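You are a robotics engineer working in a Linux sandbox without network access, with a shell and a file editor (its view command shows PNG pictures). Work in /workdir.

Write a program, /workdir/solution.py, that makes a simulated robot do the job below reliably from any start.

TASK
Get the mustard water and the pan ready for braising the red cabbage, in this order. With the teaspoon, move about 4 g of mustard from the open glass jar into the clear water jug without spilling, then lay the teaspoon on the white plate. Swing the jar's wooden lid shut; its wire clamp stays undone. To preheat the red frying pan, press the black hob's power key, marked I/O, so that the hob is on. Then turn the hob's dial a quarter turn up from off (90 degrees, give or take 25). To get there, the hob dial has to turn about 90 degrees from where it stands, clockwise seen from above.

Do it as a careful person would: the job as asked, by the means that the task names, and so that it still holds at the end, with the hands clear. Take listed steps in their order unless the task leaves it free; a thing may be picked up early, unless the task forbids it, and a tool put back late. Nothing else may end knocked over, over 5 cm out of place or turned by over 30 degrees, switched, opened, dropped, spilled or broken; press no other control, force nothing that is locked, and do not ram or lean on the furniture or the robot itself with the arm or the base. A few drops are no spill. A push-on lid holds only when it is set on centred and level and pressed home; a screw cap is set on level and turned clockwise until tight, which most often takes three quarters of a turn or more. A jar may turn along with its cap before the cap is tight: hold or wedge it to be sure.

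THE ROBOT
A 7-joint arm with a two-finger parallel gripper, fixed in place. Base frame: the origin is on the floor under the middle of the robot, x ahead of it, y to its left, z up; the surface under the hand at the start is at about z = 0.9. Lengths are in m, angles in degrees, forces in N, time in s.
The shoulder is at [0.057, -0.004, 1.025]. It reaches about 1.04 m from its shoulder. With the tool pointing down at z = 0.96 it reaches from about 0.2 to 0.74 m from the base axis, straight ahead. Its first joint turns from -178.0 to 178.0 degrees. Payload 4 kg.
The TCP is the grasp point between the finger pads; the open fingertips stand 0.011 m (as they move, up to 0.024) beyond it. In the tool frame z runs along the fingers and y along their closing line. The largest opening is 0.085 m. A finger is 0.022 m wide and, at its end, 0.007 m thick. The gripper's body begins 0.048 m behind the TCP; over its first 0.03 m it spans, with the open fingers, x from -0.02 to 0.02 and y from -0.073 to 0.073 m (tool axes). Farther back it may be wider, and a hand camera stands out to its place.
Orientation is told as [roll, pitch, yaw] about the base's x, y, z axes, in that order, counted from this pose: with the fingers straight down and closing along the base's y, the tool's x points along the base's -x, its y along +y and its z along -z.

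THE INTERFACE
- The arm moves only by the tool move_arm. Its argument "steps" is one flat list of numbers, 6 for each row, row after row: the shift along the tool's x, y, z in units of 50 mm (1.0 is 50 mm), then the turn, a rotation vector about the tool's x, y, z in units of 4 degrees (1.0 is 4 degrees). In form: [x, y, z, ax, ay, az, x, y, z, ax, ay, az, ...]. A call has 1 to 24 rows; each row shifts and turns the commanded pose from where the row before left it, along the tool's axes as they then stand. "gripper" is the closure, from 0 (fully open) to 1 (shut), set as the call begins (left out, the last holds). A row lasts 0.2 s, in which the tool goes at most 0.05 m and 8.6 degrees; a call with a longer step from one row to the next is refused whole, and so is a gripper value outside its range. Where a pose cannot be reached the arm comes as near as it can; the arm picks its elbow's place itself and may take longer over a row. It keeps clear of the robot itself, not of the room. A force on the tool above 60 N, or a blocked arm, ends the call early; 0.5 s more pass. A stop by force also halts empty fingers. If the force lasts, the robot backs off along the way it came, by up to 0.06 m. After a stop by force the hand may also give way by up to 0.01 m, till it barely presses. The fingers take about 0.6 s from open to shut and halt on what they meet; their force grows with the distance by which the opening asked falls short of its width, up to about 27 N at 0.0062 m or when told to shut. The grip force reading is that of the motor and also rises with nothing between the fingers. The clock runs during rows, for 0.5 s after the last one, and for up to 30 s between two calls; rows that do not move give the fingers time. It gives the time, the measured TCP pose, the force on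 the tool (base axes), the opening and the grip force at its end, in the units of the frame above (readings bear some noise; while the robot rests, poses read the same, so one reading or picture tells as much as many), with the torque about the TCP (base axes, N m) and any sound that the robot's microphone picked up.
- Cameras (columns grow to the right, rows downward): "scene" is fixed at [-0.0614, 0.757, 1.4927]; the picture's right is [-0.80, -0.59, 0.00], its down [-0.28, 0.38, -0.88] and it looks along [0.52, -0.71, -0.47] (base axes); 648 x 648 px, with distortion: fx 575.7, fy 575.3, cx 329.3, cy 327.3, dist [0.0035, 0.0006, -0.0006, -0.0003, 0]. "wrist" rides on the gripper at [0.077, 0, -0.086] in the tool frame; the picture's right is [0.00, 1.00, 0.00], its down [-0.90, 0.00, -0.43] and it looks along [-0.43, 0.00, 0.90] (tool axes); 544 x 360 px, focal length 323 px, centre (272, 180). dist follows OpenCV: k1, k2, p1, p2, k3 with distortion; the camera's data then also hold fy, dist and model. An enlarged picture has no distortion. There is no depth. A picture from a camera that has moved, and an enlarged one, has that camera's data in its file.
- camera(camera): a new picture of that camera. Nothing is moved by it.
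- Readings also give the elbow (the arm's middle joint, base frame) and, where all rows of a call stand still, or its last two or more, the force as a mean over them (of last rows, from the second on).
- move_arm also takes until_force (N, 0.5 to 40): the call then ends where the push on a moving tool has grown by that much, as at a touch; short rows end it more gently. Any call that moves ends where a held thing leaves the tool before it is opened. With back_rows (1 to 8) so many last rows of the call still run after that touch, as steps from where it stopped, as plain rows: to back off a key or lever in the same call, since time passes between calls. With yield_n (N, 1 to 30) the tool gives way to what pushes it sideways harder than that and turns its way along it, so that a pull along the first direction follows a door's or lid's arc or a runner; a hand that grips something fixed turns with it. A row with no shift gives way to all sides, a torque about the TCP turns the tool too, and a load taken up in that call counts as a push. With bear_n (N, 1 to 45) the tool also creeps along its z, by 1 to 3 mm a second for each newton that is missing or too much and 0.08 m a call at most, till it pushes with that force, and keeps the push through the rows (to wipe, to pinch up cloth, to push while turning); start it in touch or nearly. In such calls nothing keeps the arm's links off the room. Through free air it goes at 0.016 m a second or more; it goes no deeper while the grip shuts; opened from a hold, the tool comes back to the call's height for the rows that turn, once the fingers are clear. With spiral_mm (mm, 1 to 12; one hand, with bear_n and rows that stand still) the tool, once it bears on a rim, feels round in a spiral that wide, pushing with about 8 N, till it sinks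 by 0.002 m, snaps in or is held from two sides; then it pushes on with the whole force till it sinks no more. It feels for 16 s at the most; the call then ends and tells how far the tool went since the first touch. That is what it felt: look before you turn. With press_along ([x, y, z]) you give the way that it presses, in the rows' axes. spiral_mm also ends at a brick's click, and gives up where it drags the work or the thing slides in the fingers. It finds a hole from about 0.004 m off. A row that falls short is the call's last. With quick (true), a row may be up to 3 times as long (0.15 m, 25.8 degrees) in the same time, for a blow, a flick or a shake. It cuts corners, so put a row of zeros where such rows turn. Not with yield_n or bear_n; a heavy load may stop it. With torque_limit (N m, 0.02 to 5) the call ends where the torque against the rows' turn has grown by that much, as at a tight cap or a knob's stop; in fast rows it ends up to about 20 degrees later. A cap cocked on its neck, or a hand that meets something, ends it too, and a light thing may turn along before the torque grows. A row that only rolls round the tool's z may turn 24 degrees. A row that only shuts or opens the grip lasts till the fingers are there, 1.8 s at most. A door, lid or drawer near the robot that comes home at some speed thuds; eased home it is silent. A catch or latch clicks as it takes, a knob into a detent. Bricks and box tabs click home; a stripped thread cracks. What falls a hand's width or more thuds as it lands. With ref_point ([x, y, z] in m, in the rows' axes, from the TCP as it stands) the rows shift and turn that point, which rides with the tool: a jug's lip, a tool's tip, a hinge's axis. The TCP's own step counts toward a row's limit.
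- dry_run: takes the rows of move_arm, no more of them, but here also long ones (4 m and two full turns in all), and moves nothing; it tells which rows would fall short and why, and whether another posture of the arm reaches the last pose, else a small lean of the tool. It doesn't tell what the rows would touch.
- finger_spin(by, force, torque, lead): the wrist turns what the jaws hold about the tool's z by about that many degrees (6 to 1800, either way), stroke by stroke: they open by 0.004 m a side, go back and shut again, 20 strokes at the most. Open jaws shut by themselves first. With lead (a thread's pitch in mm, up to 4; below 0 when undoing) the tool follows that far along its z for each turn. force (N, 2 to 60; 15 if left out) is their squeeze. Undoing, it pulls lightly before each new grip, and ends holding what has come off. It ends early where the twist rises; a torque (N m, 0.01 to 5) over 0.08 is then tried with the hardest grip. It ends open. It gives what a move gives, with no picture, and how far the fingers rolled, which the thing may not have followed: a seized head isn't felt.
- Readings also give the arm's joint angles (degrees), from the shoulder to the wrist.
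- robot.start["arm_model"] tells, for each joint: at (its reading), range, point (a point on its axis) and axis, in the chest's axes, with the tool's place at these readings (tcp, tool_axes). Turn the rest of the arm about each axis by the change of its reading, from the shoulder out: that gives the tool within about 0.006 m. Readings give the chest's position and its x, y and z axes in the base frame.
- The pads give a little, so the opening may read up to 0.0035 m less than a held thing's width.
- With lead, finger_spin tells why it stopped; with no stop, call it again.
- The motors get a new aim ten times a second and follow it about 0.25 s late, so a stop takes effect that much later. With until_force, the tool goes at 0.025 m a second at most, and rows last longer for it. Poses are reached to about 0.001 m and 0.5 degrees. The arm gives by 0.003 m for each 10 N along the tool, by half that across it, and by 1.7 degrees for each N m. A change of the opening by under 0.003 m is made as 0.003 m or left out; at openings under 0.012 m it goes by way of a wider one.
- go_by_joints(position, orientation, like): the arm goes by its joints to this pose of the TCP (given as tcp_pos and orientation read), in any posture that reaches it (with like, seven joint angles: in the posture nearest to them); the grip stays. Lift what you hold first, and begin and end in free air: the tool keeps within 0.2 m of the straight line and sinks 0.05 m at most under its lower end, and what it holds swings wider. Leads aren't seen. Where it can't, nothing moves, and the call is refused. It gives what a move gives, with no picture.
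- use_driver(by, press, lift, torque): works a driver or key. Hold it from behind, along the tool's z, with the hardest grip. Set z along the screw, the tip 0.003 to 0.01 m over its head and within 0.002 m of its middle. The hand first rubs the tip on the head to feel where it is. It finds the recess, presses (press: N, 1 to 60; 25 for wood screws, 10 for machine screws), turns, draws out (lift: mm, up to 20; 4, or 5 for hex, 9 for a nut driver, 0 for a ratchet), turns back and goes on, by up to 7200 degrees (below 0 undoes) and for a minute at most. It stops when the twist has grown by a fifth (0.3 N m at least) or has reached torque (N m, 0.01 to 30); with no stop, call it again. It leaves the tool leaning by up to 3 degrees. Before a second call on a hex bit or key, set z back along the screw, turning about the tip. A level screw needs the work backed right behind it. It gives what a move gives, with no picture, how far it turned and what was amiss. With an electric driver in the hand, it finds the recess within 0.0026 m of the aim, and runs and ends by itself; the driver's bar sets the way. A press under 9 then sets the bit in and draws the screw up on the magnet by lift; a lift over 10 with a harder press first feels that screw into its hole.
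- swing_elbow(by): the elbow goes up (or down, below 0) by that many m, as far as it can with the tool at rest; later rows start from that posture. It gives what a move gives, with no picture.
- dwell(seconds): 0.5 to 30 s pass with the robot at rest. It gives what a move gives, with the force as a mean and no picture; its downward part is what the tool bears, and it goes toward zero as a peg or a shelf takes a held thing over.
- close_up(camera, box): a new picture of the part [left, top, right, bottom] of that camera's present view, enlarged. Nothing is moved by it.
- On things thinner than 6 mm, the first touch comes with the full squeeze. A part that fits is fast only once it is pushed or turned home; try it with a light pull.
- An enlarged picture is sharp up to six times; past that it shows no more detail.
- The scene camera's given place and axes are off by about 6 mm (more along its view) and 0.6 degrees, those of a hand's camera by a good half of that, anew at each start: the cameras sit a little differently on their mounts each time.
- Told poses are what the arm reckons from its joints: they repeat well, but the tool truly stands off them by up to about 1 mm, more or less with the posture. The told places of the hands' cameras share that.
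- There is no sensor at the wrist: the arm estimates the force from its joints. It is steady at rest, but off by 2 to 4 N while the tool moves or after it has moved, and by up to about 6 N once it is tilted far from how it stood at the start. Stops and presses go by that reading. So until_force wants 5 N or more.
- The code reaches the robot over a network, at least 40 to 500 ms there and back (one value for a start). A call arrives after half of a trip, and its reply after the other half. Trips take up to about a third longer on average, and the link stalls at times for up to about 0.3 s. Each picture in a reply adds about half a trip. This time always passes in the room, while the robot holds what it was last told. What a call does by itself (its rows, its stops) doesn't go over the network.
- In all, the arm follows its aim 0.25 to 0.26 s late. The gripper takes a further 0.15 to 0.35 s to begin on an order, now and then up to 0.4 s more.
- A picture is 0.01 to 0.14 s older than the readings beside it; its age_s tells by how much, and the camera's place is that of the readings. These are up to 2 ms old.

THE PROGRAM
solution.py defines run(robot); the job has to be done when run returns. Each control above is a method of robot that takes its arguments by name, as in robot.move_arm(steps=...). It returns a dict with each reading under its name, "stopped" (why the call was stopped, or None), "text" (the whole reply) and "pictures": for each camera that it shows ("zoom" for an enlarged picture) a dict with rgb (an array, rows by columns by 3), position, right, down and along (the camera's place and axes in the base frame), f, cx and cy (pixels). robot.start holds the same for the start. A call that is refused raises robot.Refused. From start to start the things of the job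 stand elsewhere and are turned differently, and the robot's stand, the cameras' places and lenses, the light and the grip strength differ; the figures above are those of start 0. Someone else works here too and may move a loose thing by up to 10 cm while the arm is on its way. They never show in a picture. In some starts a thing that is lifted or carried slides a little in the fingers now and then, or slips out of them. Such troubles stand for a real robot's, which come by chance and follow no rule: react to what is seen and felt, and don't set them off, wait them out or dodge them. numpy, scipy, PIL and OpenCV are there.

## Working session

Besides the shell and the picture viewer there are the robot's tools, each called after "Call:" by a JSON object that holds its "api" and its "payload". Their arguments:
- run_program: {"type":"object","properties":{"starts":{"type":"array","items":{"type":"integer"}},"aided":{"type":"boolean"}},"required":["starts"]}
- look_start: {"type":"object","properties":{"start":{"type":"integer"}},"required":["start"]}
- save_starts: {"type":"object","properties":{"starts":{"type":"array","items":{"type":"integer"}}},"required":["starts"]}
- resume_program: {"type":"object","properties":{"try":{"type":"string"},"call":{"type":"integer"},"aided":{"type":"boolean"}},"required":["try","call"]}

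Start 0 reads:
t: 0.0
tcp_pos: [0.3796, -0.2593, 1.1988]
orientation: [0.0, 0.0, 0.0]
force: [0.0, 0.0, 0.0]
ft_torque: [0.0, 0.0, 0.0]
width: 0.0853
grasp_force: 0.0
joint angles: [-33.6, 14.5, 8.3, 61.5, -2.1, 104.1, -138.9]
elbow: [0.1459, -0.0641, 1.4319]
chest position: [-0.0001, -0.0, 1.0247]
chest axes: [[1.0, -0.0002, 0.0], [0.0002, 1.0, 0.0], [0.0, 0.0, 1.0]]
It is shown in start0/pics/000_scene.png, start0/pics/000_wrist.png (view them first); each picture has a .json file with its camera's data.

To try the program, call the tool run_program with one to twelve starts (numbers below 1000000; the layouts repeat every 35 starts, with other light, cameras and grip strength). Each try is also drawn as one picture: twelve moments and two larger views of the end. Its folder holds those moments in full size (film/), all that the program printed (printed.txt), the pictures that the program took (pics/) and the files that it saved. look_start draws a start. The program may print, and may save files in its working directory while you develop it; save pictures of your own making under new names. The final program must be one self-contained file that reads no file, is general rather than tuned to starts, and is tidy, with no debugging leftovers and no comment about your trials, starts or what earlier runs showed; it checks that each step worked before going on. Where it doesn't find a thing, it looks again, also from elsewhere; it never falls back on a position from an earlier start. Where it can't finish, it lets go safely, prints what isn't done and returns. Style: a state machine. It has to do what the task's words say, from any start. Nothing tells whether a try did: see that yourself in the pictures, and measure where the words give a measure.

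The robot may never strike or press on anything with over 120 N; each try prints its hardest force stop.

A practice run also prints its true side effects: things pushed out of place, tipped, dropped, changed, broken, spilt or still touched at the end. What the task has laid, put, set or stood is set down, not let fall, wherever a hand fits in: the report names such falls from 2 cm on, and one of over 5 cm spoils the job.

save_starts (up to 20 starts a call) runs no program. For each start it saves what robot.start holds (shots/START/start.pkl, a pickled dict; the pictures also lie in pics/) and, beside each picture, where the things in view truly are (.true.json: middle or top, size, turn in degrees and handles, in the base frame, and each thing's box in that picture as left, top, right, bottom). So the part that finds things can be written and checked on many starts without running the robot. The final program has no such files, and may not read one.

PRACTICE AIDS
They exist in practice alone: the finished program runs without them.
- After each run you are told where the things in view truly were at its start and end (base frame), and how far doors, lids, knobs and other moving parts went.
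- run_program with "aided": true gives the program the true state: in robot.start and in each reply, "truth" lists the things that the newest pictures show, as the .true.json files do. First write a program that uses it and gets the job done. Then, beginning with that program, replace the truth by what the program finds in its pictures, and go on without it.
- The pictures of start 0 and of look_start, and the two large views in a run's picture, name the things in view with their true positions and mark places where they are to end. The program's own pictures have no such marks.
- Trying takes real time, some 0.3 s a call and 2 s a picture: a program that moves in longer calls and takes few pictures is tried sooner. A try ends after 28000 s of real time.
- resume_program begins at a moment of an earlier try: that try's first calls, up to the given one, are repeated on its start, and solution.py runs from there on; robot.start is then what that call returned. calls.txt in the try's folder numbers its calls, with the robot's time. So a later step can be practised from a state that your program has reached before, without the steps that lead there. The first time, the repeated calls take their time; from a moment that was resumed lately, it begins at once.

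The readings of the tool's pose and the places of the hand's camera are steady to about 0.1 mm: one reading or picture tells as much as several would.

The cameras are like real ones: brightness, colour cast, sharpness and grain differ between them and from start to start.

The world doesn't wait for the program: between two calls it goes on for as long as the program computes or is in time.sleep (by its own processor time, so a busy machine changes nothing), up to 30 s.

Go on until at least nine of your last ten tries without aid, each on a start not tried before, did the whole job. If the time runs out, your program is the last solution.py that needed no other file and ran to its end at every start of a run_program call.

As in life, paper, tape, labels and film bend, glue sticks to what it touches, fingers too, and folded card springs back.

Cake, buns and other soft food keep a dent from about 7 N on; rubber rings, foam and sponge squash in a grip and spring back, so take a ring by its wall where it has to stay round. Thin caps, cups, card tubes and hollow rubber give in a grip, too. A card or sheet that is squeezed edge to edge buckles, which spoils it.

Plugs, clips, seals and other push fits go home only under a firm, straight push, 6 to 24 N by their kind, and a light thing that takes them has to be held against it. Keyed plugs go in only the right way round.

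```bash
cd /workdir; ls -laR . | head -50; cat start0/pics/*.json; nproc; python3 -c "import cv2, scipy, numpy; print(cv2.__version__, scipy.__version__, numpy.__version__)"
```

```text
.:
total 16
drwxr-xr-x  4 agent agent 4096 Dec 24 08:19 .
drwxr-xr-x 22 root  root  4096 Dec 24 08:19 ..
drwxr-xr-x  2 agent agent 4096 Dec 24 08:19 pics
drwxr-xr-x  3 agent agent 4096 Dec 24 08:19 start0

./pics:
total 8
drwxr-xr-x 2 agent agent 4096 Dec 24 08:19 .
drwxr-xr-x 4 agent agent 4096 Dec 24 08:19 ..

./start0:
total 12
drwxr-xr-x 3 agent agent 4096 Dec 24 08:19 .
drwxr-xr-x 4 agent agent 4096 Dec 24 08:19 ..
drwxr-xr-x 2 agent agent 4096 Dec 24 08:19 pics

./start0/pics:
total 780
drwxr-xr-x 2 agent agent   4096 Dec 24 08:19 .
drwxr-xr-x 3 agent agent   4096 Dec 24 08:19 ..
-rw-r--r-- 1 agent agent    278 Jan  1  1970 000_scene.json
-rw-r--r-- 1 agent agent 558418 Jan  1  1970 000_scene.png
-rw-r--r-- 1 agent agent    196 Jan  1  1970 000_wrist.json
-rw-r--r-- 1 agent agent 218576 Jan  1  1970 000_wrist.png
{"position": [-0.0614, 0.757, 1.4927], "right": [-0.8048, -0.5936, 0.0], "down": [-0.2817, 0.3819, -0.8802], "along": [0.5225, -0.7084, -0.4745], "f": 575.7, "cx": 329.3, "cy": 327.3, "fy": 575.3, "dist": [0.0035, 0.0006, -0.0006, -0.0003, 0], "model": "radial", "age_s": 0.037}{"position": [0.3038, -0.2588, 1.285], "right": [-0.0023, 1.0, -0.0005], "down": [0.9022, 0.0022, 0.4314], "along": [0.4314, 0.0005, -0.9022], "f": 323.4, "cx": 272.0, "cy": 180.0, "age_s": 0.025}2
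4.12.0 1.16.1 2.3.5
```

View /workdir/start0/pics/000_scene.png

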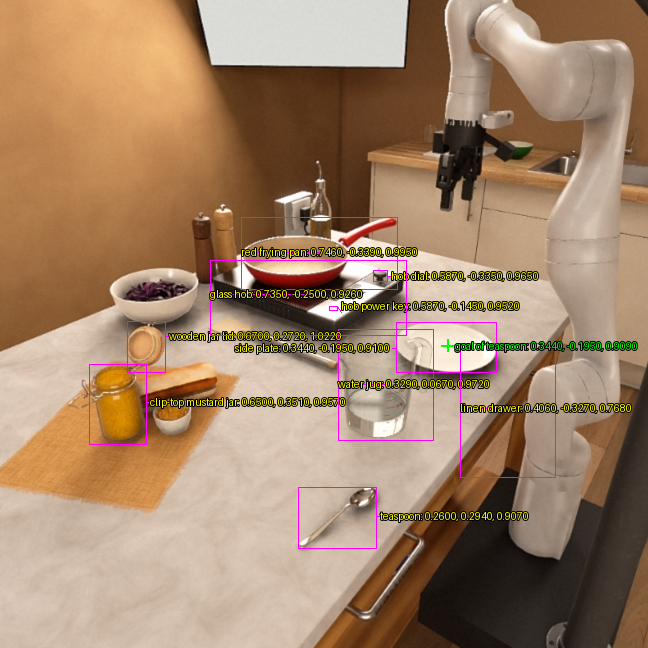

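View /workdir/start0/pics/000_wrist.png

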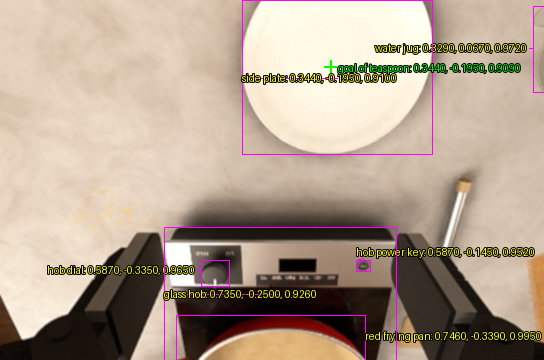

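Call:
{"api": "save_starts", "payload": {"starts": [0,1,2,3,4,5,6,7,8,9,10,11,12,13,14,15,16,17,18,19]}}

```text
shots/0: start.pkl, pics/000_scene.true.json, pics/000_wrist.true.json
shots/1: start.pkl, pics/000_scene.true.json, pics/000_wrist.true.json
shots/2: start.pkl, pics/000_scene.true.json, pics/000_wrist.true.json
shots/3: start.pkl, pics/000_scene.true.json, pics/000_wrist.true.json
shots/4: start.pkl, pics/000_scene.true.json, pics/000_wrist.true.json
shots/5: start.pkl, pics/000_scene.true.json, pics/000_wrist.true.json
shots/6: start.pkl, pics/000_scene.true.json, pics/000_wrist.true.json
shots/7: start.pkl, pics/000_scene.true.json, pics/000_wrist.true.json
shots/8: start.pkl, pics/000_scene.true.json, pics/000_wrist.true.json
shots/9: start.pkl, pics/000_scene.true.json, pics/000_wrist.true.json
shots/10: start.pkl, pics/000_scene.true.json, pics/000_wrist.true.json
shots/11: start.pkl, pics/000_scene.true.json, pics/000_wrist.true.json
shots/12: start.pkl, pics/000_scene.true.json, pics/000_wrist.true.json
shots/13: start.pkl, pics/000_scene.true.json, pics/000_wrist.true.json
shots/14: start.pkl, pics/000_scene.true.json, pics/000_wrist.true.json
shots/15: start.pkl, pics/000_scene.true.json, pics/000_wrist.true.json
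shots/16: start.pkl, pics/000_scene.true.json, pics/000_wrist.true.json
shots/17: start.pkl, pics/000_scene.true.json, pics/000_wrist.true.json
shots/18: start.pkl, pics/000_scene.true.json, pics/000_wrist.true.json
shots/19: start.pkl, pics/000_scene.true.json, pics/000_wrist.true.json
```

```bash
cd /workdir; ls -R shots/0; cat shots/0/pics/*.true.json; python3 -c "
import pickle
s=pickle.load(open('shots/0/start.pkl','rb'))
for k,v in s.items():
    if k=='pictures':
        for c,p in v.items(): print(c,{a:(b if a!='rgb' else b.shape) for a,b in p.items()})
    else: print(k,v)
"
```

```text
shots/0:
pics
start.pkl

shots/0/pics:
000_scene.json
000_scene.png
000_scene.true.json
000_wrist.json
000_wrist.png
000_wrist.true.json
{"time_s": 0.0, "things": [{"name": "teaspoon", "centre": [0.26, 0.294, 0.907], "size": [0.14, 0.029, 0.014], "yaw": -101.0, "tilt": 0, "foot_top_z": [0.9, 0.914], "handles": [[0.264, 0.313, 0.907]], "box": [298, 487, 376, 548]}, {"name": "clip-top mustard jar", "centre": [0.65, 0.351, 0.957], "size": [0.084, 0.065, 0.112], "yaw": -76.0, "tilt": 0, "foot_top_z": [0.901, 1.013], "box": [89, 364, 146, 444]}, {"name": "water jug", "centre": [0.329, 0.067, 0.972], "size": [0.173, 0.12, 0.145], "yaw": -115.0, "tilt": 0, "foot_top_z": [0.9, 1.045], "handles": [[0.295, -0.006, 0.98]], "box": [338, 329, 433, 440]}, {"name": "side plate", "centre": [0.344, -0.195, 0.91], "size": [0.2, 0.197, 0.02], "yaw": 3.0, "tilt": 0, "foot_top_z": [0.9, 0.92], "box": [396, 322, 496, 372]}, {"name": "wooden jar lid", "centre": [0.67, 0.272, 1.022], "handles": [[0.672, 0.265, 1.031]], "moves": "turns", "axis": [0.97, 0.25, 0.0], "pivot": [0.66, 0.311, 1.001], "now": 125.0, "shut_open": [0.0, 125.0], "box": [127, 321, 165, 372]}, {"name": "hob power key", "centre": [0.587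, -0.145, 0.952], "handles": [[0.587, -0.145, 0.953]], "moves": "slides", "axis": [0.0, 0.0, -1.0], "now": -0.0, "shut_open": [0.0, 0.002], "box": [329, 306, 337, 310]}, {"name": "hob dial", "centre": [0.587, -0.335, 0.965], "handles": [[0.587, -0.335, 0.969]], "moves": "turns", "axis": [0.0, 0.0, -1.0], "pivot": [0.587, -0.335, 0.953], "now": 0.0, "shut_open": [0.0, 235.0], "box": [373, 270, 387, 281]}, {"name": "red frying pan", "centre": [0.746, -0.339, 0.995], "size": [0.447, 0.256, 0.086], "yaw": -108.0, "tilt": 0, "foot_top_z": [0.952, 1.038], "handles": [[0.701, -0.478, 1.024]], "box": [241, 217, 397, 289]}, {"name": "linen drawer", "centre": [0.406, -0.327, 0.768], "handles": [[0.186, -0.327, 0.793]], "moves": "slides", "axis": [-1.0, 0.0, 0.0], "now": 0.0, "shut_open": [0.0, 0.34], "box": [460, 343, 555, 477]}, {"name": "glass hob", "centre": [0.735, -0.25, 0.926], "size": [0.3, 0.37, 0.052], "yaw": -90.0, "tilt": 0, "foot_top_z": [0.9, 0.952], "box": [210, 260, 406, 335]}]}{"time_s": 0.0, "things": [{"name": "teaspoon", "centre": [0.26, 0.294, 0.907], "size": [0.14, 0.029, 0.014], "yaw": -101.0, "tilt": 0, "foot_top_z": [0.9, 0.914], "handles": [[0.264, 0.313, 0.907]]}, {"name": "clip-top mustard jar", "centre": [0.65, 0.351, 0.957], "size": [0.084, 0.065, 0.112], "yaw": -76.0, "tilt": 0, "foot_top_z": [0.901, 1.013]}, {"name": "water jug", "centre": [0.329, 0.067, 0.972], "size": [0.173, 0.12, 0.145], "yaw": -115.0, "tilt": 0, "foot_top_z": [0.9, 1.045], "handles": [[0.295, -0.006, 0.98]], "box": [533, 6, 544, 92]}, {"name": "side plate", "centre": [0.344, -0.195, 0.91], "size": [0.2, 0.197, 0.02], "yaw": 3.0, "tilt": 0, "foot_top_z": [0.9, 0.92], "box": [242, 0, 432, 154]}, {"name": "wooden jar lid", "centre": [0.67, 0.272, 1.022], "handles": [[0.672, 0.265,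 1.031]], "moves": "turns", "axis": [0.97, 0.25, 0.0], "pivot": [0.66, 0.311, 1.001], "now": 125.0, "shut_open": [0.0, 125.0]}, {"name": "hob power key", "centre": [0.587, -0.145, 0.952], "handles": [[0.587, -0.145, 0.953]], "moves": "slides", "axis": [0.0, 0.0, -1.0], "now": -0.0, "shut_open": [0.0, 0.002], "box": [356, 260, 370, 271]}, {"name": "hob dial", "centre": [0.587, -0.335, 0.965], "handles": [[0.587, -0.335, 0.969]], "moves": "turns", "axis": [0.0, 0.0, -1.0], "pivot": [0.587, -0.335, 0.953], "now": 0.0, "shut_open": [0.0, 235.0], "box": [201, 260, 229, 286]}, {"name": "red frying pan", "centre": [0.746, -0.339, 0.995], "size": [0.447, 0.256, 0.086], "yaw": -108.0, "tilt": 0, "foot_top_z": [0.952, 1.038], "handles": [[0.701, -0.478, 1.024]], "box": [176, 315, 365, 360]}, {"name": "linen drawer", "centre": [0.406, -0.327, 0.768], "handles": [[0.186, -0.327, 0.793]], "moves": "slides", "axis": [-1.0, 0.0, 0.0], "now": 0.0, "shut_open": [0.0, 0.34]}, {"name": "glass hob", "centre": [0.735, -0.25, 0.926], "size": [0.3, 0.37, 0.052], "yaw": -90.0, "tilt": 0, "foot_top_z": [0.9, 0.952], "box": [164, 227, 396, 360]}]}stopped None
text t: 0.0
tcp_pos: [0.3796, -0.2593, 1.1988]
orientation: [0.0, 0.0, 0.0]
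force: [0.0, 0.0, 0.0]
ft_torque: [0.0, 0.0, 0.0]
width: 0.0853
grasp_force: 0.0
joint angles: [-33.6, 14.5, 8.3, 61.5, -2.1, 104.1, -138.9]
elbow: [0.1459, -0.0641, 1.4319]
chest position: [-0.0001, -0.0, 1.0247]
chest axes: [[1.0, -0.0002, 0.0], [0.0002, 1.0, 0.0], [0.0, 0.0, 1.0]]
t 0.0
tcp_pos [0.3796, -0.2593, 1.1988]
orientation [0.0, 0.0, 0.0]
force [0.0, 0.0, 0.0]
ft_torque [0.0, 0.0, 0.0]
width 0.0853
grasp_force 0.0
joint angles [-33.6, 14.5, 8.3, 61.5, -2.1, 104.1, -138.9]
elbow [0.1459, -0.0641, 1.4319]
chest position [-0.0001, -0.0, 1.0247]
chest axes [[1.0, -0.0002, 0.0], [0.0002, 1.0, 0.0], [0.0, 0.0, 1.0]]
scene {'position': array([-0.0614,  0.757 ,  1.4927]), 'right': array([-0.8048, -0.5936,  0.    ]), 'down': array([-0.2817,  0.3819, -0.8802]), 'along': array([ 0.5225, -0.7084, -0.4745]), 'f': 575.7, 'cx': 329.3, 'cy': 327.3, 'fy': 575.3, 'dist': array([ 0.0035,  0.0006, -0.0006, -0.0003,  0.    ]), 'model': 'radial', 'age_s': 0.037, 'rgb': (648, 648, 3)}
wrist {'position': array([ 0.3038, -0.2588,  1.285 ]), 'right': array([-2.3e-03,  1.0e+00, -5.0e-04]), 'down': array([0.9022, 0.0022, 0.4314]), 'along': array([ 4.314e-01,  5.000e-04, -9.022e-01]), 'f': 323.4, 'cx': 272.0, 'cy': 180.0, 'age_s': 0.025, 'rgb': (360, 544, 3)}
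arm_model {'at': [-33.63, 14.54, 8.27, 61.5, -2.13, 104.07, -138.89], 'range': [[-175.0, 175.0], [-126.0, 126.0], [-175.0, 175.0], [2.0, 145.0], [-175.0, 175.0], [-117.0, 117.0], [-175.0, 175.0]], 'point': [[0.06, 0.0, -0.1284], [0.057, -0.0045, 0.0], [0.0975, -0.039, 0.2036], [0.1457, -0.0635, 0.407], [0.3022, -0.1917, 0.4576], [0.3797, -0.2592, 0.4834], [0.3799, -0.2591, 0.3159]], 'axis': [[0.0, 0.0, 1.0], [0.5539, 0.8326, 0.0], [-0.2091, 0.1391, -0.968], [0.6641, 0.7468, -0.0361], [-0.7306, 0.6379, -0.2435], [0.6577, 0.7533, -0.0001], [-0.0002, 0.0003, 1.0]], 'slides': [False, False, False, False, False, False, False], 'tcp': [0.3799, -0.2591, 0.1739], 'tool_axes': [[-1.0, 0.0002, -0.0002], [0.0002, 1.0, -0.0003], [0.0002, -0.0003, -1.0]]}
```

```bash
cd /workdir; mkdir -p dev view; cat > dev/mont.py <<'E'
import sys, cv2, numpy as np
def mont(files, out, cols=3, scale=1.0):
    ims=[cv2.imread(f) if isinstance(f,str) else f for f in files]
    h=max(i.shape[0] for i in ims); w=max(i.shape[1] for i in ims)
    rows=(len(ims)+cols-1)//cols
    M=np.zeros((rows*h,cols*w,3),np.uint8)
    for k,i in enumerate(ims):
        M[(k//cols)*h:(k//cols)*h+i.shape[0],(k%cols)*w:(k%cols)*w+i.shape[1]]=i
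    if scale!=1: M=cv2.resize(M,None,fx=scale,fy=scale,interpolation=cv2.INTER_AREA if scale<1 else cv2.INTER_CUBIC)
    cv2.imwrite(out,M)
if __name__=='__main__':
    mont(sys.argv[4:],sys.argv[1],int(sys.argv[2]),float(sys.argv[3]))
E
python3 dev/mont.py view/a.png 3 0.9 shots/{0,1,2,3,4,5}/pics/000_scene.png
python3 dev/mont.py view/b.png 4 0.65 shots/{6,7,8,9,10,11,12,13,14,15,16,17}/pics/000_scene.png
python3 - <<'E'
import json,pickle
for s in range(20):
    t=json.load(open(f'shots/{s}/pics/000_scene.true.json'))
    st=pickle.load(open(f'shots/{s}/start.pkl','rb'))
    print(s, st['tcp_pos'], st['orientation'], st['chest position'], st['pictures']['scene']['position'], st['pictures']['scene']['f'], st['pictures']['wrist']['f'])
    for th in t['things']:
        if 'drawer' in th['name']: continue
        print('   ',th['name'][:12],th['centre'],th.get('size',''),th.get('yaw',''),th.get('foot_top_z',''),th.get('pivot',''),th.get('now',''))
    if s>5: break
E
```

```text
0 [0.3796, -0.2593, 1.1988] [0.0, 0.0, 0.0] [-0.0001, -0.0, 1.0247] [-0.0614  0.757   1.4927] 575.7 323.4
    teaspoon [0.26, 0.294, 0.907] [0.14, 0.029, 0.014] -101.0 [0.9, 0.914]  
    clip-top mus [0.65, 0.351, 0.957] [0.084, 0.065, 0.112] -76.0 [0.901, 1.013]  
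    water jug [0.329, 0.067, 0.972] [0.173, 0.12, 0.145] -115.0 [0.9, 1.045]  
    side plate [0.344, -0.195, 0.91] [0.2, 0.197, 0.02] 3.0 [0.9, 0.92]  
    wooden jar l [0.67, 0.272, 1.022]    [0.66, 0.311, 1.001] 125.0
    hob power ke [0.587, -0.145, 0.952]     -0.0
    hob dial [0.587, -0.335, 0.965]    [0.587, -0.335, 0.953] 0.0
    red frying p [0.746, -0.339, 0.995] [0.447, 0.256, 0.086] -108.0 [0.952, 1.038]  
    glass hob [0.735, -0.25, 0.926] [0.3, 0.37, 0.052] -90.0 [0.9, 0.952]  
1 [0.3391, 0.1628, 1.2659] [0.0, 0.0, 0.0] [-0.0002, 0.0001, 1.0249] [1.374  0.7984 1.4517] 749.4 323.4
    teaspoon [0.329, 0.429, 0.907] [0.14, 0.029, 0.014] 22.0 [0.9, 0.914]  
    clip-top mus [0.65, 0.351, 0.957] [0.084, 0.065, 0.112] -76.0 [0.901, 1.013]  
    water jug [0.32, 0.128, 0.972] [0.173, 0.12, 0.145] -171.0 [0.9, 1.045]  
    side plate [0.38, -0.205, 0.91] [0.2, 0.197, 0.02] -172.0 [0.9, 0.92]  
    wooden jar l [0.67, 0.272, 1.022]    [0.66, 0.311, 1.001] 125.0
    hob power ke [0.587, -0.145, 0.952]     -0.0
    hob dial [0.587, -0.335, 0.965]    [0.587, -0.335, 0.953] 0.0
    heap of must [0.595, 0.294, 0.927]     
2 [0.3726, 0.0551, 1.233] [0.1, -0.1, 0.0] [-0.0002, -0.0, 1.0249] [1.2331 0.3405 1.4868] 505.2 323.4
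    teaspoon [0.296, 0.474, 0.907] [0.14, 0.029, 0.014] -48.0 [0.9, 0.914]  
    clip-top mus [0.65, 0.351, 0.957] [0.084, 0.065, 0.112] -76.0 [0.901, 1.013]  
    water jug [0.316, 0.108, 0.972] [0.173, 0.12, 0.145] -161.0 [0.9, 1.045]  
    side plate [0.348, -0.113, 0.91] [0.2, 0.197, 0.02] -91.0 [0.9, 0.92]  
    wooden jar l [0.67, 0.272, 1.022]    [0.66, 0.311, 1.001] 125.0
    hob power ke [0.587, -0.145, 0.952]     -0.0
    hob dial [0.587, -0.335, 0.965]    [0.587, -0.335, 0.953] 0.0
    silicone tur [0.647, -0.015, 0.908] [0.325, 0.068, 0.016] 180.0 [0.9, 0.916]  
    heap of must [0.595, 0.294, 0.927]     
3 [0.3695, -0.0687, 1.1987] [0.0, 0.0, -0.1] [-0.0002, 0.0, 1.0248] [0.0096 0.8362 1.3221] 534.1 323.4
    teaspoon [0.283, 0.319, 0.907] [0.14, 0.029, 0.014] 121.0 [0.9, 0.914]  
    clip-top mus [0.65, 0.351, 0.957] [0.084, 0.065, 0.112] -76.0 [0.901, 1.013]  
    water jug [0.344, 0.088, 0.972] [0.173, 0.12, 0.145] -54.0 [0.9, 1.045]  
    side plate [0.36, -0.311, 0.91] [0.2, 0.197, 0.02] -38.0 [0.9, 0.92]  
    wooden jar l [0.67, 0.272, 1.022]    [0.66, 0.311, 1.001] 125.0
    hob power ke [0.587, -0.145, 0.952]     -0.0
    hob dial [0.587, -0.335, 0.965]    [0.587, -0.335, 0.953] 0.0
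    silicone tur [0.647, -0.015, 0.908] [0.325, 0.068, 0.016] 180.0 [0.9, 0.916]  
4 [0.3671, -0.0784, 1.1984] [0.1, 0.1, 0.1] [-0.0001, -0.0001, 1.0247] [0.3034 1.0868 1.4512] 594.2 323.4
    teaspoon [0.372, 0.604, 0.907] [0.14, 0.029, 0.014] 148.0 [0.9, 0.914]  
    clip-top mus [0.65, 0.401, 0.957] [0.084, 0.065, 0.112] -76.0 [0.901, 1.013]  
    water jug [0.378, 0.202, 0.972] [0.173, 0.12, 0.145] 1.0 [0.9, 1.045]  
    side plate [0.4, -0.192, 0.91] [0.2, 0.197, 0.02] -25.0 [0.9, 0.92]  
    wooden jar l [0.67, 0.322, 1.022]    [0.66, 0.361, 1.001] 125.0
    hob power ke [0.587, -0.095, 0.952]     -0.0
    hob dial [0.587, -0.285, 0.965]    [0.587, -0.285, 0.953] 0.0
    silicone tur [0.648, 0.035, 0.908] [0.325, 0.068, 0.016] 180.0 [0.9, 0.916]  
5 [0.3528, 0.1284, 1.259] [0.0, 0.1, -0.1] [-0.0, 0.0001, 1.0249] [ 1.1137 -0.5812  1.3823] 545.0 323.4
    teaspoon [0.416, 0.401, 0.907] [0.14, 0.029, 0.014] -95.0 [0.9, 0.914]  
    clip-top mus [0.7, 0.351, 0.957] [0.084, 0.065, 0.112] -76.0 [0.901, 1.013]  
    water jug [0.352, 0.007, 0.972] [0.173, 0.12, 0.145] 100.0 [0.9, 1.045]  
    side plate [0.439, -0.278, 0.91] [0.2, 0.197, 0.02] -144.0 [0.9, 0.92]  
    wooden jar l [0.72, 0.272, 1.022]    [0.71, 0.311, 1.001] 125.0
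    hob power ke [0.637, -0.145, 0.952]     -0.0
    hob dial [0.637, -0.335, 0.965]    [0.637, -0.335, 0.953] 0.0
6 [0.3598, -0.1093, 1.1984] [0.0, 0.0, -0.1] [0.0, -0.0002, 1.0249] [-0.4184  1.1083  1.4616] 852.9 323.4
    teaspoon [0.299, 0.5, 0.907] [0.14, 0.029, 0.014] -66.0 [0.9, 0.914]  
    clip-top mus [0.65, 0.401, 0.957] [0.084, 0.065, 0.112] -76.0 [0.901, 1.013]  
    water jug [0.318, 0.043, 0.972] [0.173, 0.12, 0.145] -23.0 [0.9, 1.045]  
    side plate [0.364, -0.321, 0.91] [0.2, 0.197, 0.02] 33.0 [0.9, 0.92]  
    wooden jar l [0.67, 0.322, 1.022]    [0.66, 0.361, 1.001] 125.0
    hob power ke [0.587, -0.095, 0.952]     -0.0
    hob dial [0.587, -0.285, 0.965]    [0.587, -0.285, 0.953] 0.0
    silicone tur [0.648, 0.035, 0.908] [0.325, 0.068, 0.016] 180.0 [0.9, 0.916]  
```

View /workdir/view/a.png

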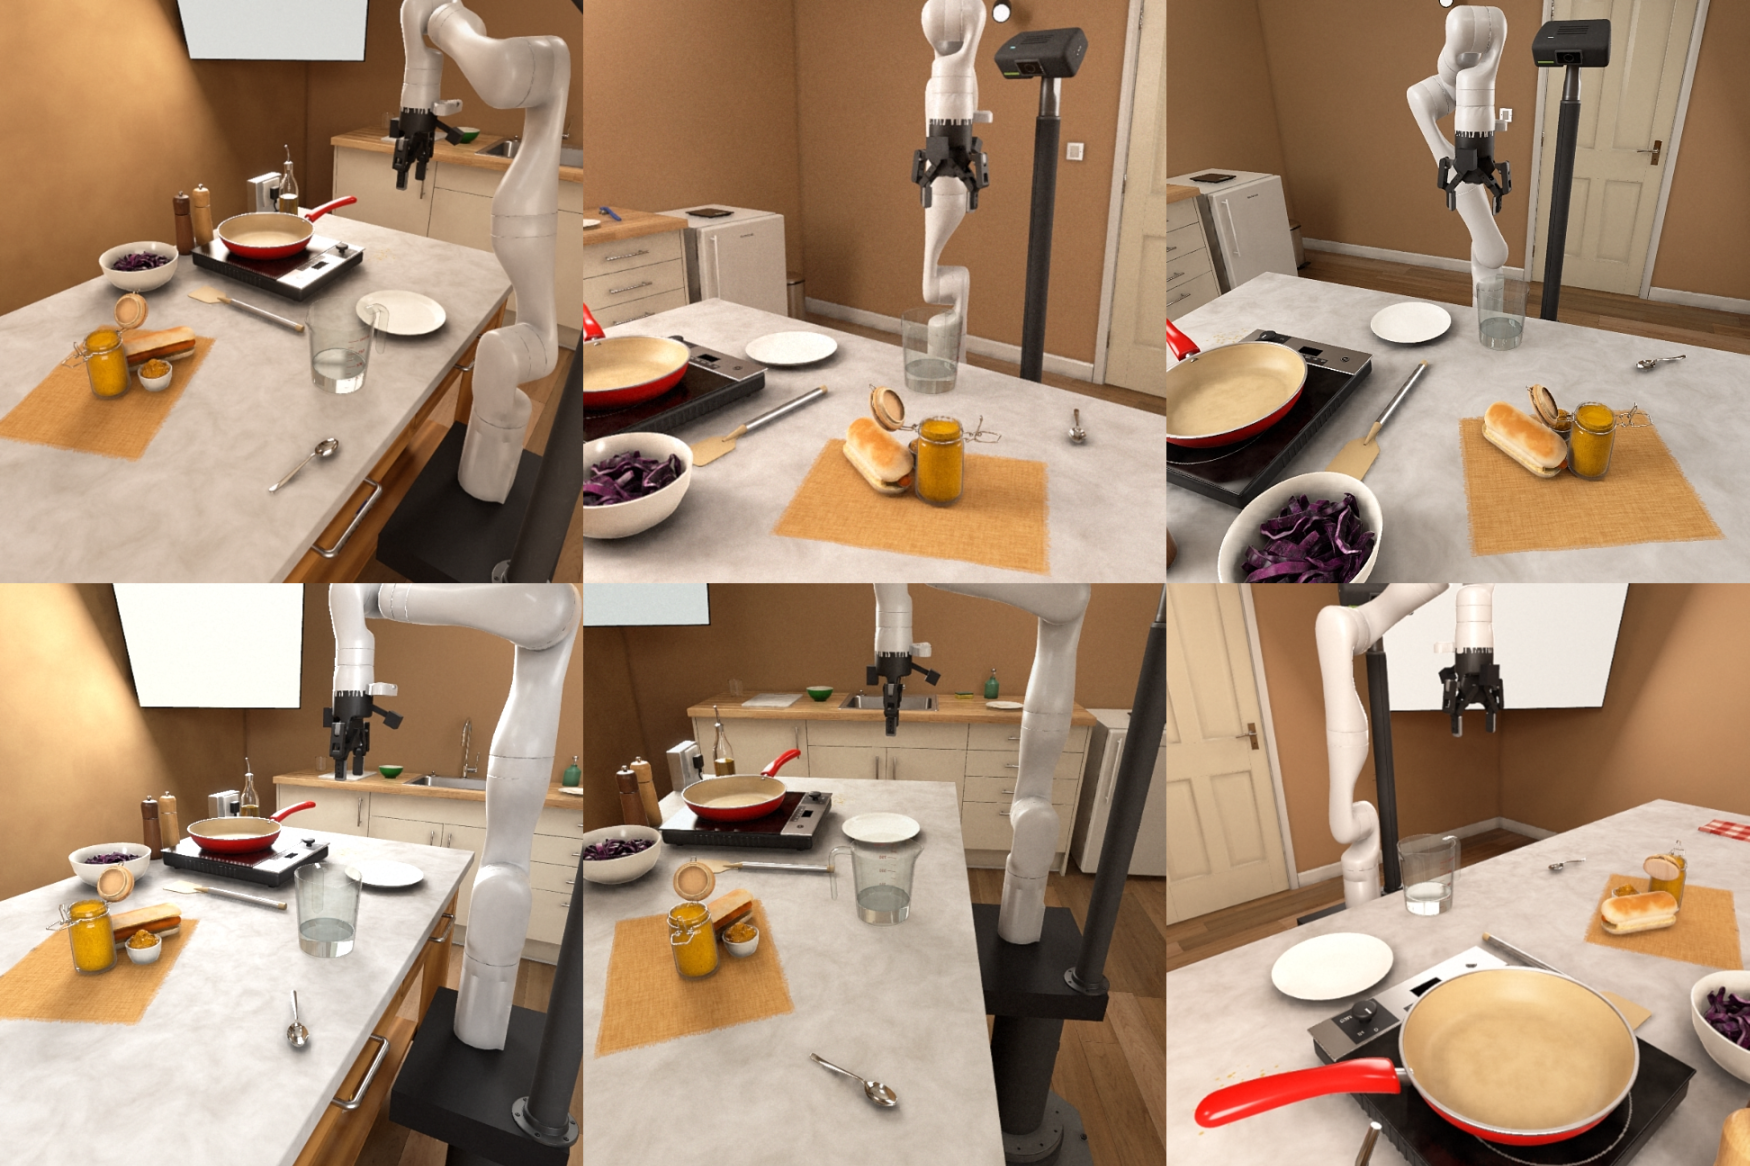

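View /workdir/view/b.png

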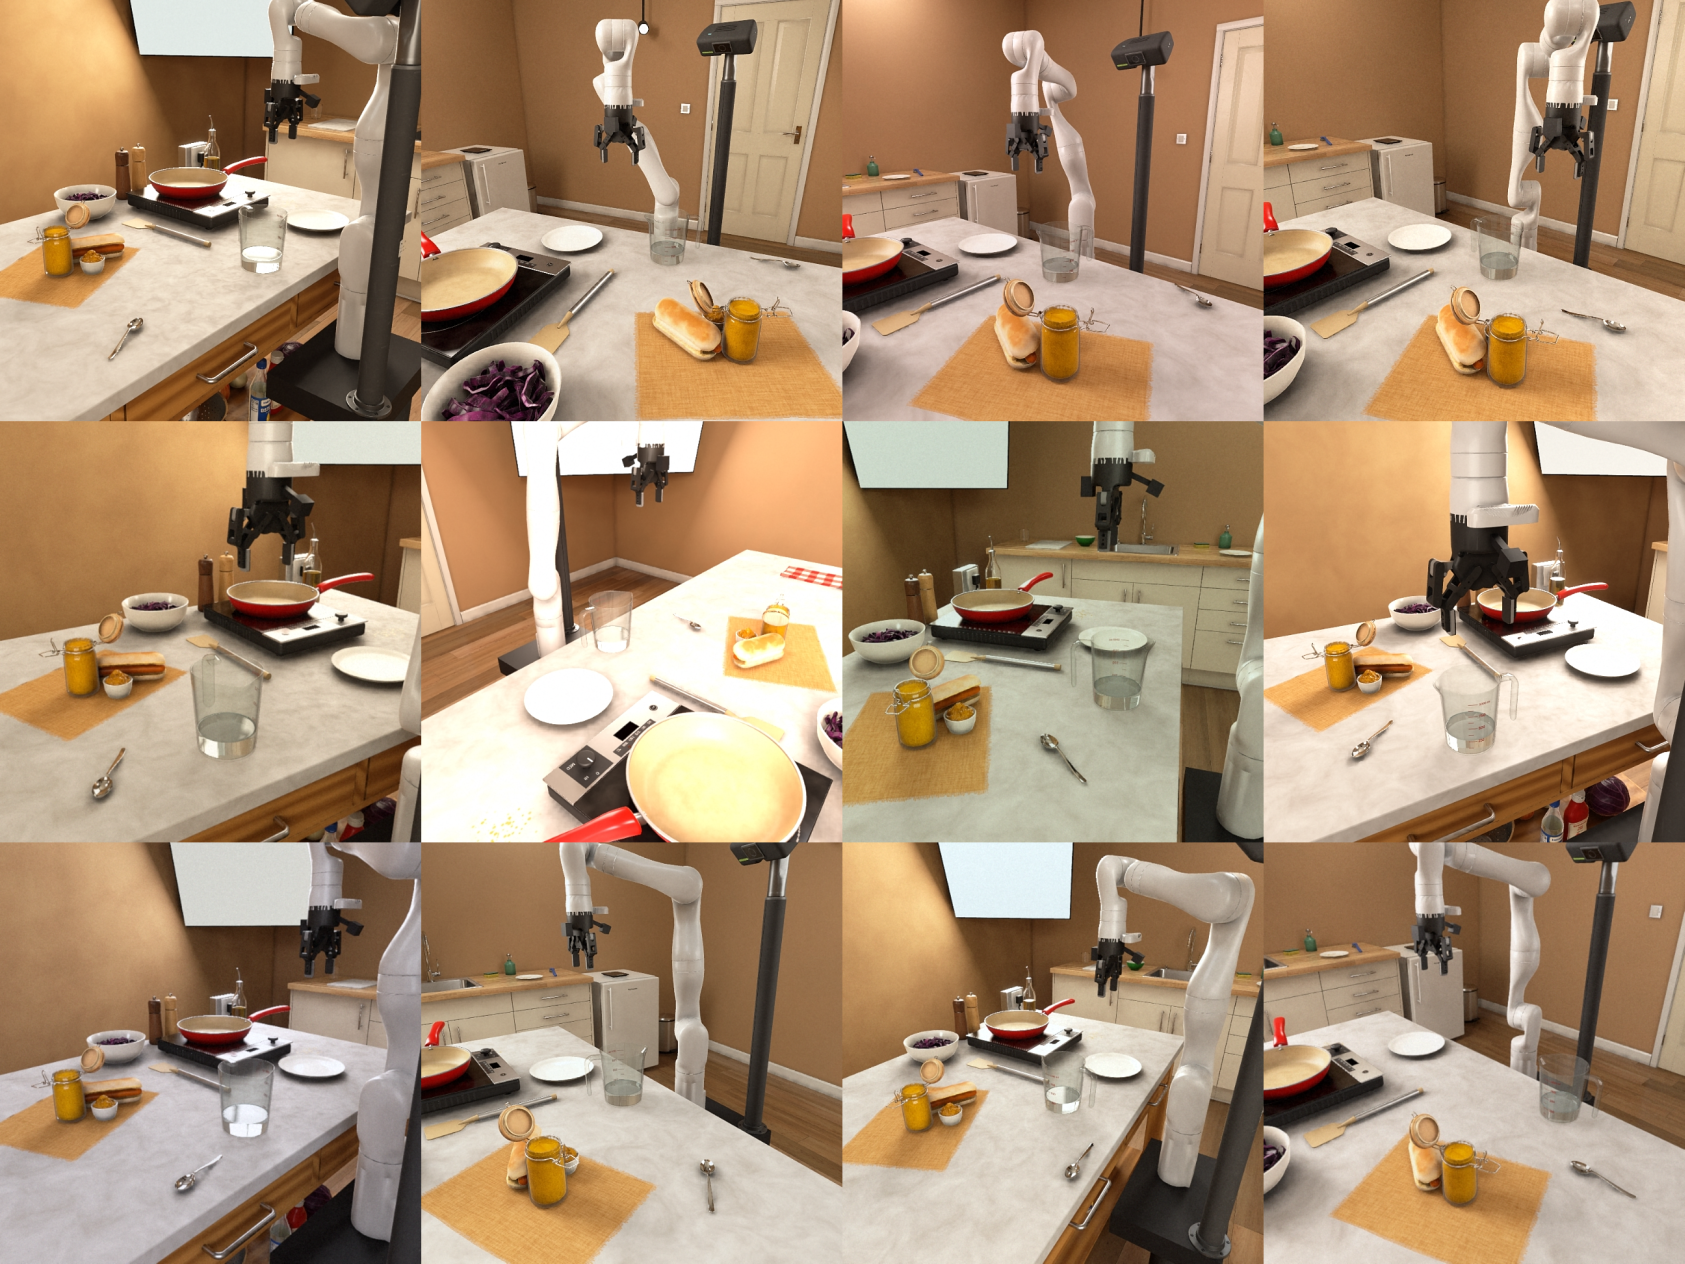

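```bash
cd /workdir; python3 - <<'E'
import json,pickle
names=set()
for s in range(20):
    t=json.load(open(f'shots/{s}/pics/000_scene.true.json'))
    st=pickle.load(open(f'shots/{s}/start.pkl','rb'))
    d={th['name']:th for th in t['things']}
    names|=set(d)
    f=lambda n:(d[n]['centre'][:2],d[n].get('yaw')) if n in d else None
    print(s, st['tcp_pos'], 'sp',f('teaspoon'),'jar',f('clip-top mustard jar'),'jug',f('water jug'),'pl',f('side plate'),'dial',f('hob dial'), d['hob dial']['now'], d['wooden jar lid']['now'], d['teaspoon']['foot_top_z'])
print(names)
t=json.load(open(f'shots/2/pics/000_scene.true.json'))
for th in t['things']: print(th)
E
python3 dev/mont.py view/a.png 4 0.8 shots/{0,1,2,3,4,5,6,7,8,9,10,11,12,13,14,15}/pics/000_wrist.png
```

```text
0 [0.3796, -0.2593, 1.1988] sp ([0.26, 0.294], -101.0) jar ([0.65, 0.351], -76.0) jug ([0.329, 0.067], -115.0) pl ([0.344, -0.195], 3.0) dial ([0.587, -0.335], None) 0.0 125.0 [0.9, 0.914]
1 [0.3391, 0.1628, 1.2659] sp ([0.329, 0.429], 22.0) jar ([0.65, 0.351], -76.0) jug ([0.32, 0.128], -171.0) pl ([0.38, -0.205], -172.0) dial ([0.587, -0.335], None) 0.0 125.0 [0.9, 0.914]
2 [0.3726, 0.0551, 1.233] sp ([0.296, 0.474], -48.0) jar ([0.65, 0.351], -76.0) jug ([0.316, 0.108], -161.0) pl ([0.348, -0.113], -91.0) dial ([0.587, -0.335], None) 0.0 125.0 [0.9, 0.914]
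3 [0.3695, -0.0687, 1.1987] sp ([0.283, 0.319], 121.0) jar ([0.65, 0.351], -76.0) jug ([0.344, 0.088], -54.0) pl ([0.36, -0.311], -38.0) dial ([0.587, -0.335], None) 0.0 125.0 [0.9, 0.914]
4 [0.3671, -0.0784, 1.1984] sp ([0.372, 0.604], 148.0) jar ([0.65, 0.401], -76.0) jug ([0.378, 0.202], 1.0) pl ([0.4, -0.192], -25.0) dial ([0.587, -0.285], None) 0.0 125.0 [0.9, 0.914]
5 [0.3528, 0.1284, 1.259] sp ([0.416, 0.401], -95.0) jar ([0.7, 0.351], -76.0) jug ([0.352, 0.007], 100.0) pl ([0.439, -0.278], -144.0) dial ([0.637, -0.335], None) 0.0 125.0 [0.9, 0.914]
6 [0.3598, -0.1093, 1.1984] sp ([0.299, 0.5], -66.0) jar ([0.65, 0.401], -76.0) jug ([0.318, 0.043], -23.0) pl ([0.364, -0.321], 33.0) dial ([0.587, -0.285], None) 0.0 125.0 [0.9, 0.914]
7 [0.3743, -0.0413, 1.1985] sp ([0.241, 0.399], 85.0) jar ([0.65, 0.351], -76.0) jug ([0.334, 0.111], 121.0) pl ([0.362, -0.226], 35.0) dial ([0.587, -0.335], None) 0.0 125.0 [0.9, 0.914]
8 [0.3747, 0.0391, 1.1987] sp ([0.232, 0.472], 56.0) jar ([0.65, 0.401], -76.0) jug ([0.346, 0.157], 158.0) pl ([0.35, -0.187], 99.0) dial ([0.587, -0.285], None) 0.0 125.0 [0.9, 0.914]
9 [0.3361, 0.2565, 1.1986] sp ([0.406, 0.401], 96.0) jar ([0.65, 0.351], -76.0) jug ([0.366, 0.105], -94.0) pl ([0.371, -0.192], 174.0) dial ([0.587, -0.335], None) 0.0 125.0 [0.9, 0.914]
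10 [0.364, 0.094, 1.1988] sp ([0.343, 0.405], 142.0) jar ([0.65, 0.351], -76.0) jug ([0.327, 0.206], -13.0) pl ([0.393, -0.252], 13.0) dial ([0.587, -0.335], None) 0.0 125.0 [0.9, 0.914]
11 [0.2941, 0.2343, 1.2645] sp ([0.435, 0.257], -21.0) jar ([0.7, 0.301], -76.0) jug ([0.343, -0.015], -101.0) pl ([0.437, -0.247], -99.0) dial ([0.637, -0.385], None) 0.0 125.0 [0.9, 0.914]
12 [0.3602, -0.1088, 1.2389] sp ([0.382, 0.126], -43.0) jar ([0.65, 0.151], -76.0) jug ([0.339, -0.099], 9.0) pl ([0.389, -0.435], -121.0) dial ([0.587, -0.535], None) 0.0 125.0 [0.9, 0.914]
13 [0.1979, 0.32, 1.2248] sp ([0.442, 0.438], 131.0) jar ([0.7, 0.451], -76.0) jug ([0.344, 0.25], -99.0) pl ([0.472, -0.204], -84.0) dial ([0.637, -0.235], None) 0.0 125.0 [0.9, 0.914]
14 [0.3331, -0.1736, 1.2214] sp ([0.27, 0.29], 101.0) jar ([0.65, 0.351], -76.0) jug ([0.34, 0.099], -19.0) pl ([0.425, -0.316], 177.0) dial ([0.587, -0.335], None) 0.0 125.0 [0.9, 0.914]
15 [0.3083, -0.2153, 1.2337] sp ([0.393, 0.441], -129.0) jar ([0.65, 0.301], -76.0) jug ([0.349, 0.042], -13.0) pl ([0.398, -0.223], 7.0) dial ([0.587, -0.385], None) 0.0 125.0 [0.9, 0.914]
16 [0.3512, -0.1346, 1.199] sp ([0.232, 0.254], 92.0) jar ([0.65, 0.351], -76.0) jug ([0.367, 0.073], 175.0) pl ([0.351, -0.226], 76.0) dial ([0.587, -0.335], None) 0.0 125.0 [0.9, 0.914]
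17 [0.3653, -0.0911, 1.2229] sp ([0.416, 0.519], -83.0) jar ([0.65, 0.351], -76.0) jug ([0.282, 0.33], 97.0) pl ([0.325, -0.274], -88.0) dial ([0.587, -0.335], None) 0.0 125.0 [0.9, 0.914]
18 [0.2248, 0.3006, 1.1988] sp ([0.368, 0.426], -175.0) jar ([0.65, 0.351], -76.0) jug ([0.335, 0.093], 145.0) pl ([0.377, -0.225], -48.0) dial ([0.587, -0.335], None) 0.0 125.0 [0.9, 0.914]
19 [0.3763, 0.0011, 1.1984] sp ([0.334, 0.43], 120.0) jar ([0.65, 0.351], -76.0) jug ([0.328, 0.143], 162.0) pl ([0.411, -0.188], -106.0) dial ([0.587, -0.335], None) 0.0 125.0 [0.9, 0.914]
{'linen drawer', 'wire clamp bow', 'frankfurter sausage', 'wooden jar lid', 'burlap cloth', 'side plate', 'wire clamp loop', 'hot dog bun', 'teaspoon', 'red frying pan', 'water jug', 'glass hob', 'heap of mustard', 'hob power key', 'silicone turner', 'little mustard dish', 'clip-top mustard jar', 'hob dial', 'wire clamp lever'}
{'name': 'teaspoon', 'centre': [0.296, 0.474, 0.907], 'size': [0.14, 0.029, 0.014], 'yaw': -48.0, 'tilt': 0, 'foot_top_z': [0.9, 0.914], 'handles': [[0.283, 0.488, 0.907]], 'box': [522, 394, 578, 411]}
{'name': 'clip-top mustard jar', 'centre': [0.65, 0.351, 0.957], 'size': [0.084, 0.065, 0.112], 'yaw': -76.0, 'tilt': 0, 'foot_top_z': [0.901, 1.013], 'box': [444, 445, 510, 534]}
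{'name': 'water jug', 'centre': [0.316, 0.108, 0.972], 'size': [0.173, 0.12, 0.145], 'yaw': -161.0, 'tilt': 0, 'foot_top_z': [0.9, 1.045], 'handles': [[0.24, 0.082, 0.98]], 'box': [344, 304, 404, 391]}
{'name': 'side plate', 'centre': [0.348, -0.113, 0.91], 'size': [0.2, 0.197, 0.02], 'yaw': -91.0, 'tilt': 0, 'foot_top_z': [0.9, 0.92], 'box': [227, 335, 316, 381]}
{'name': 'wooden jar lid', 'centre': [0.67, 0.272, 1.022], 'handles': [[0.672, 0.265, 1.031]], 'moves': 'turns', 'axis': [0.97, 0.25, 0.0], 'pivot': [0.66, 0.311, 1.001], 'now': 125.0, 'shut_open': [0.0, 125.0], 'box': [400, 427, 449, 475]}
{'name': 'hob power key', 'centre': [0.587, -0.145, 0.952], 'handles': [[0.587, -0.145, 0.953]], 'moves': 'slides', 'axis': [0.0, 0.0, -1.0], 'now': -0.0, 'shut_open': [0.0, 0.002], 'box': [193, 396, 204, 403]}
{'name': 'hob dial', 'centre': [0.587, -0.335, 0.965], 'handles': [[0.587, -0.335, 0.969]], 'moves': 'turns', 'axis': [0.0, 0.0, -1.0], 'pivot': [0.587, -0.335, 0.953], 'now': 0.0, 'shut_open': [0.0, 235.0], 'box': [103, 367, 123, 380]}
{'name': 'silicone turner', 'centre': [0.647, -0.015, 0.908], 'size': [0.325, 0.068, 0.016], 'yaw': 180.0, 'tilt': 0, 'foot_top_z': [0.9, 0.916], 'handles': [[0.575, -0.015, 0.908]], 'box': [176, 399, 291, 535]}
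{'name': 'heap of mustard', 'centre': [0.595, 0.294, 0.927], 'corners': [[0.619, 0.287, 0.931], [0.601, 0.317, 0.931], [0.57, 0.299, 0.931], [0.593, 0.269, 0.926]], 'top_z': 0.957, 'box': [426, 454, 451, 479]}
```

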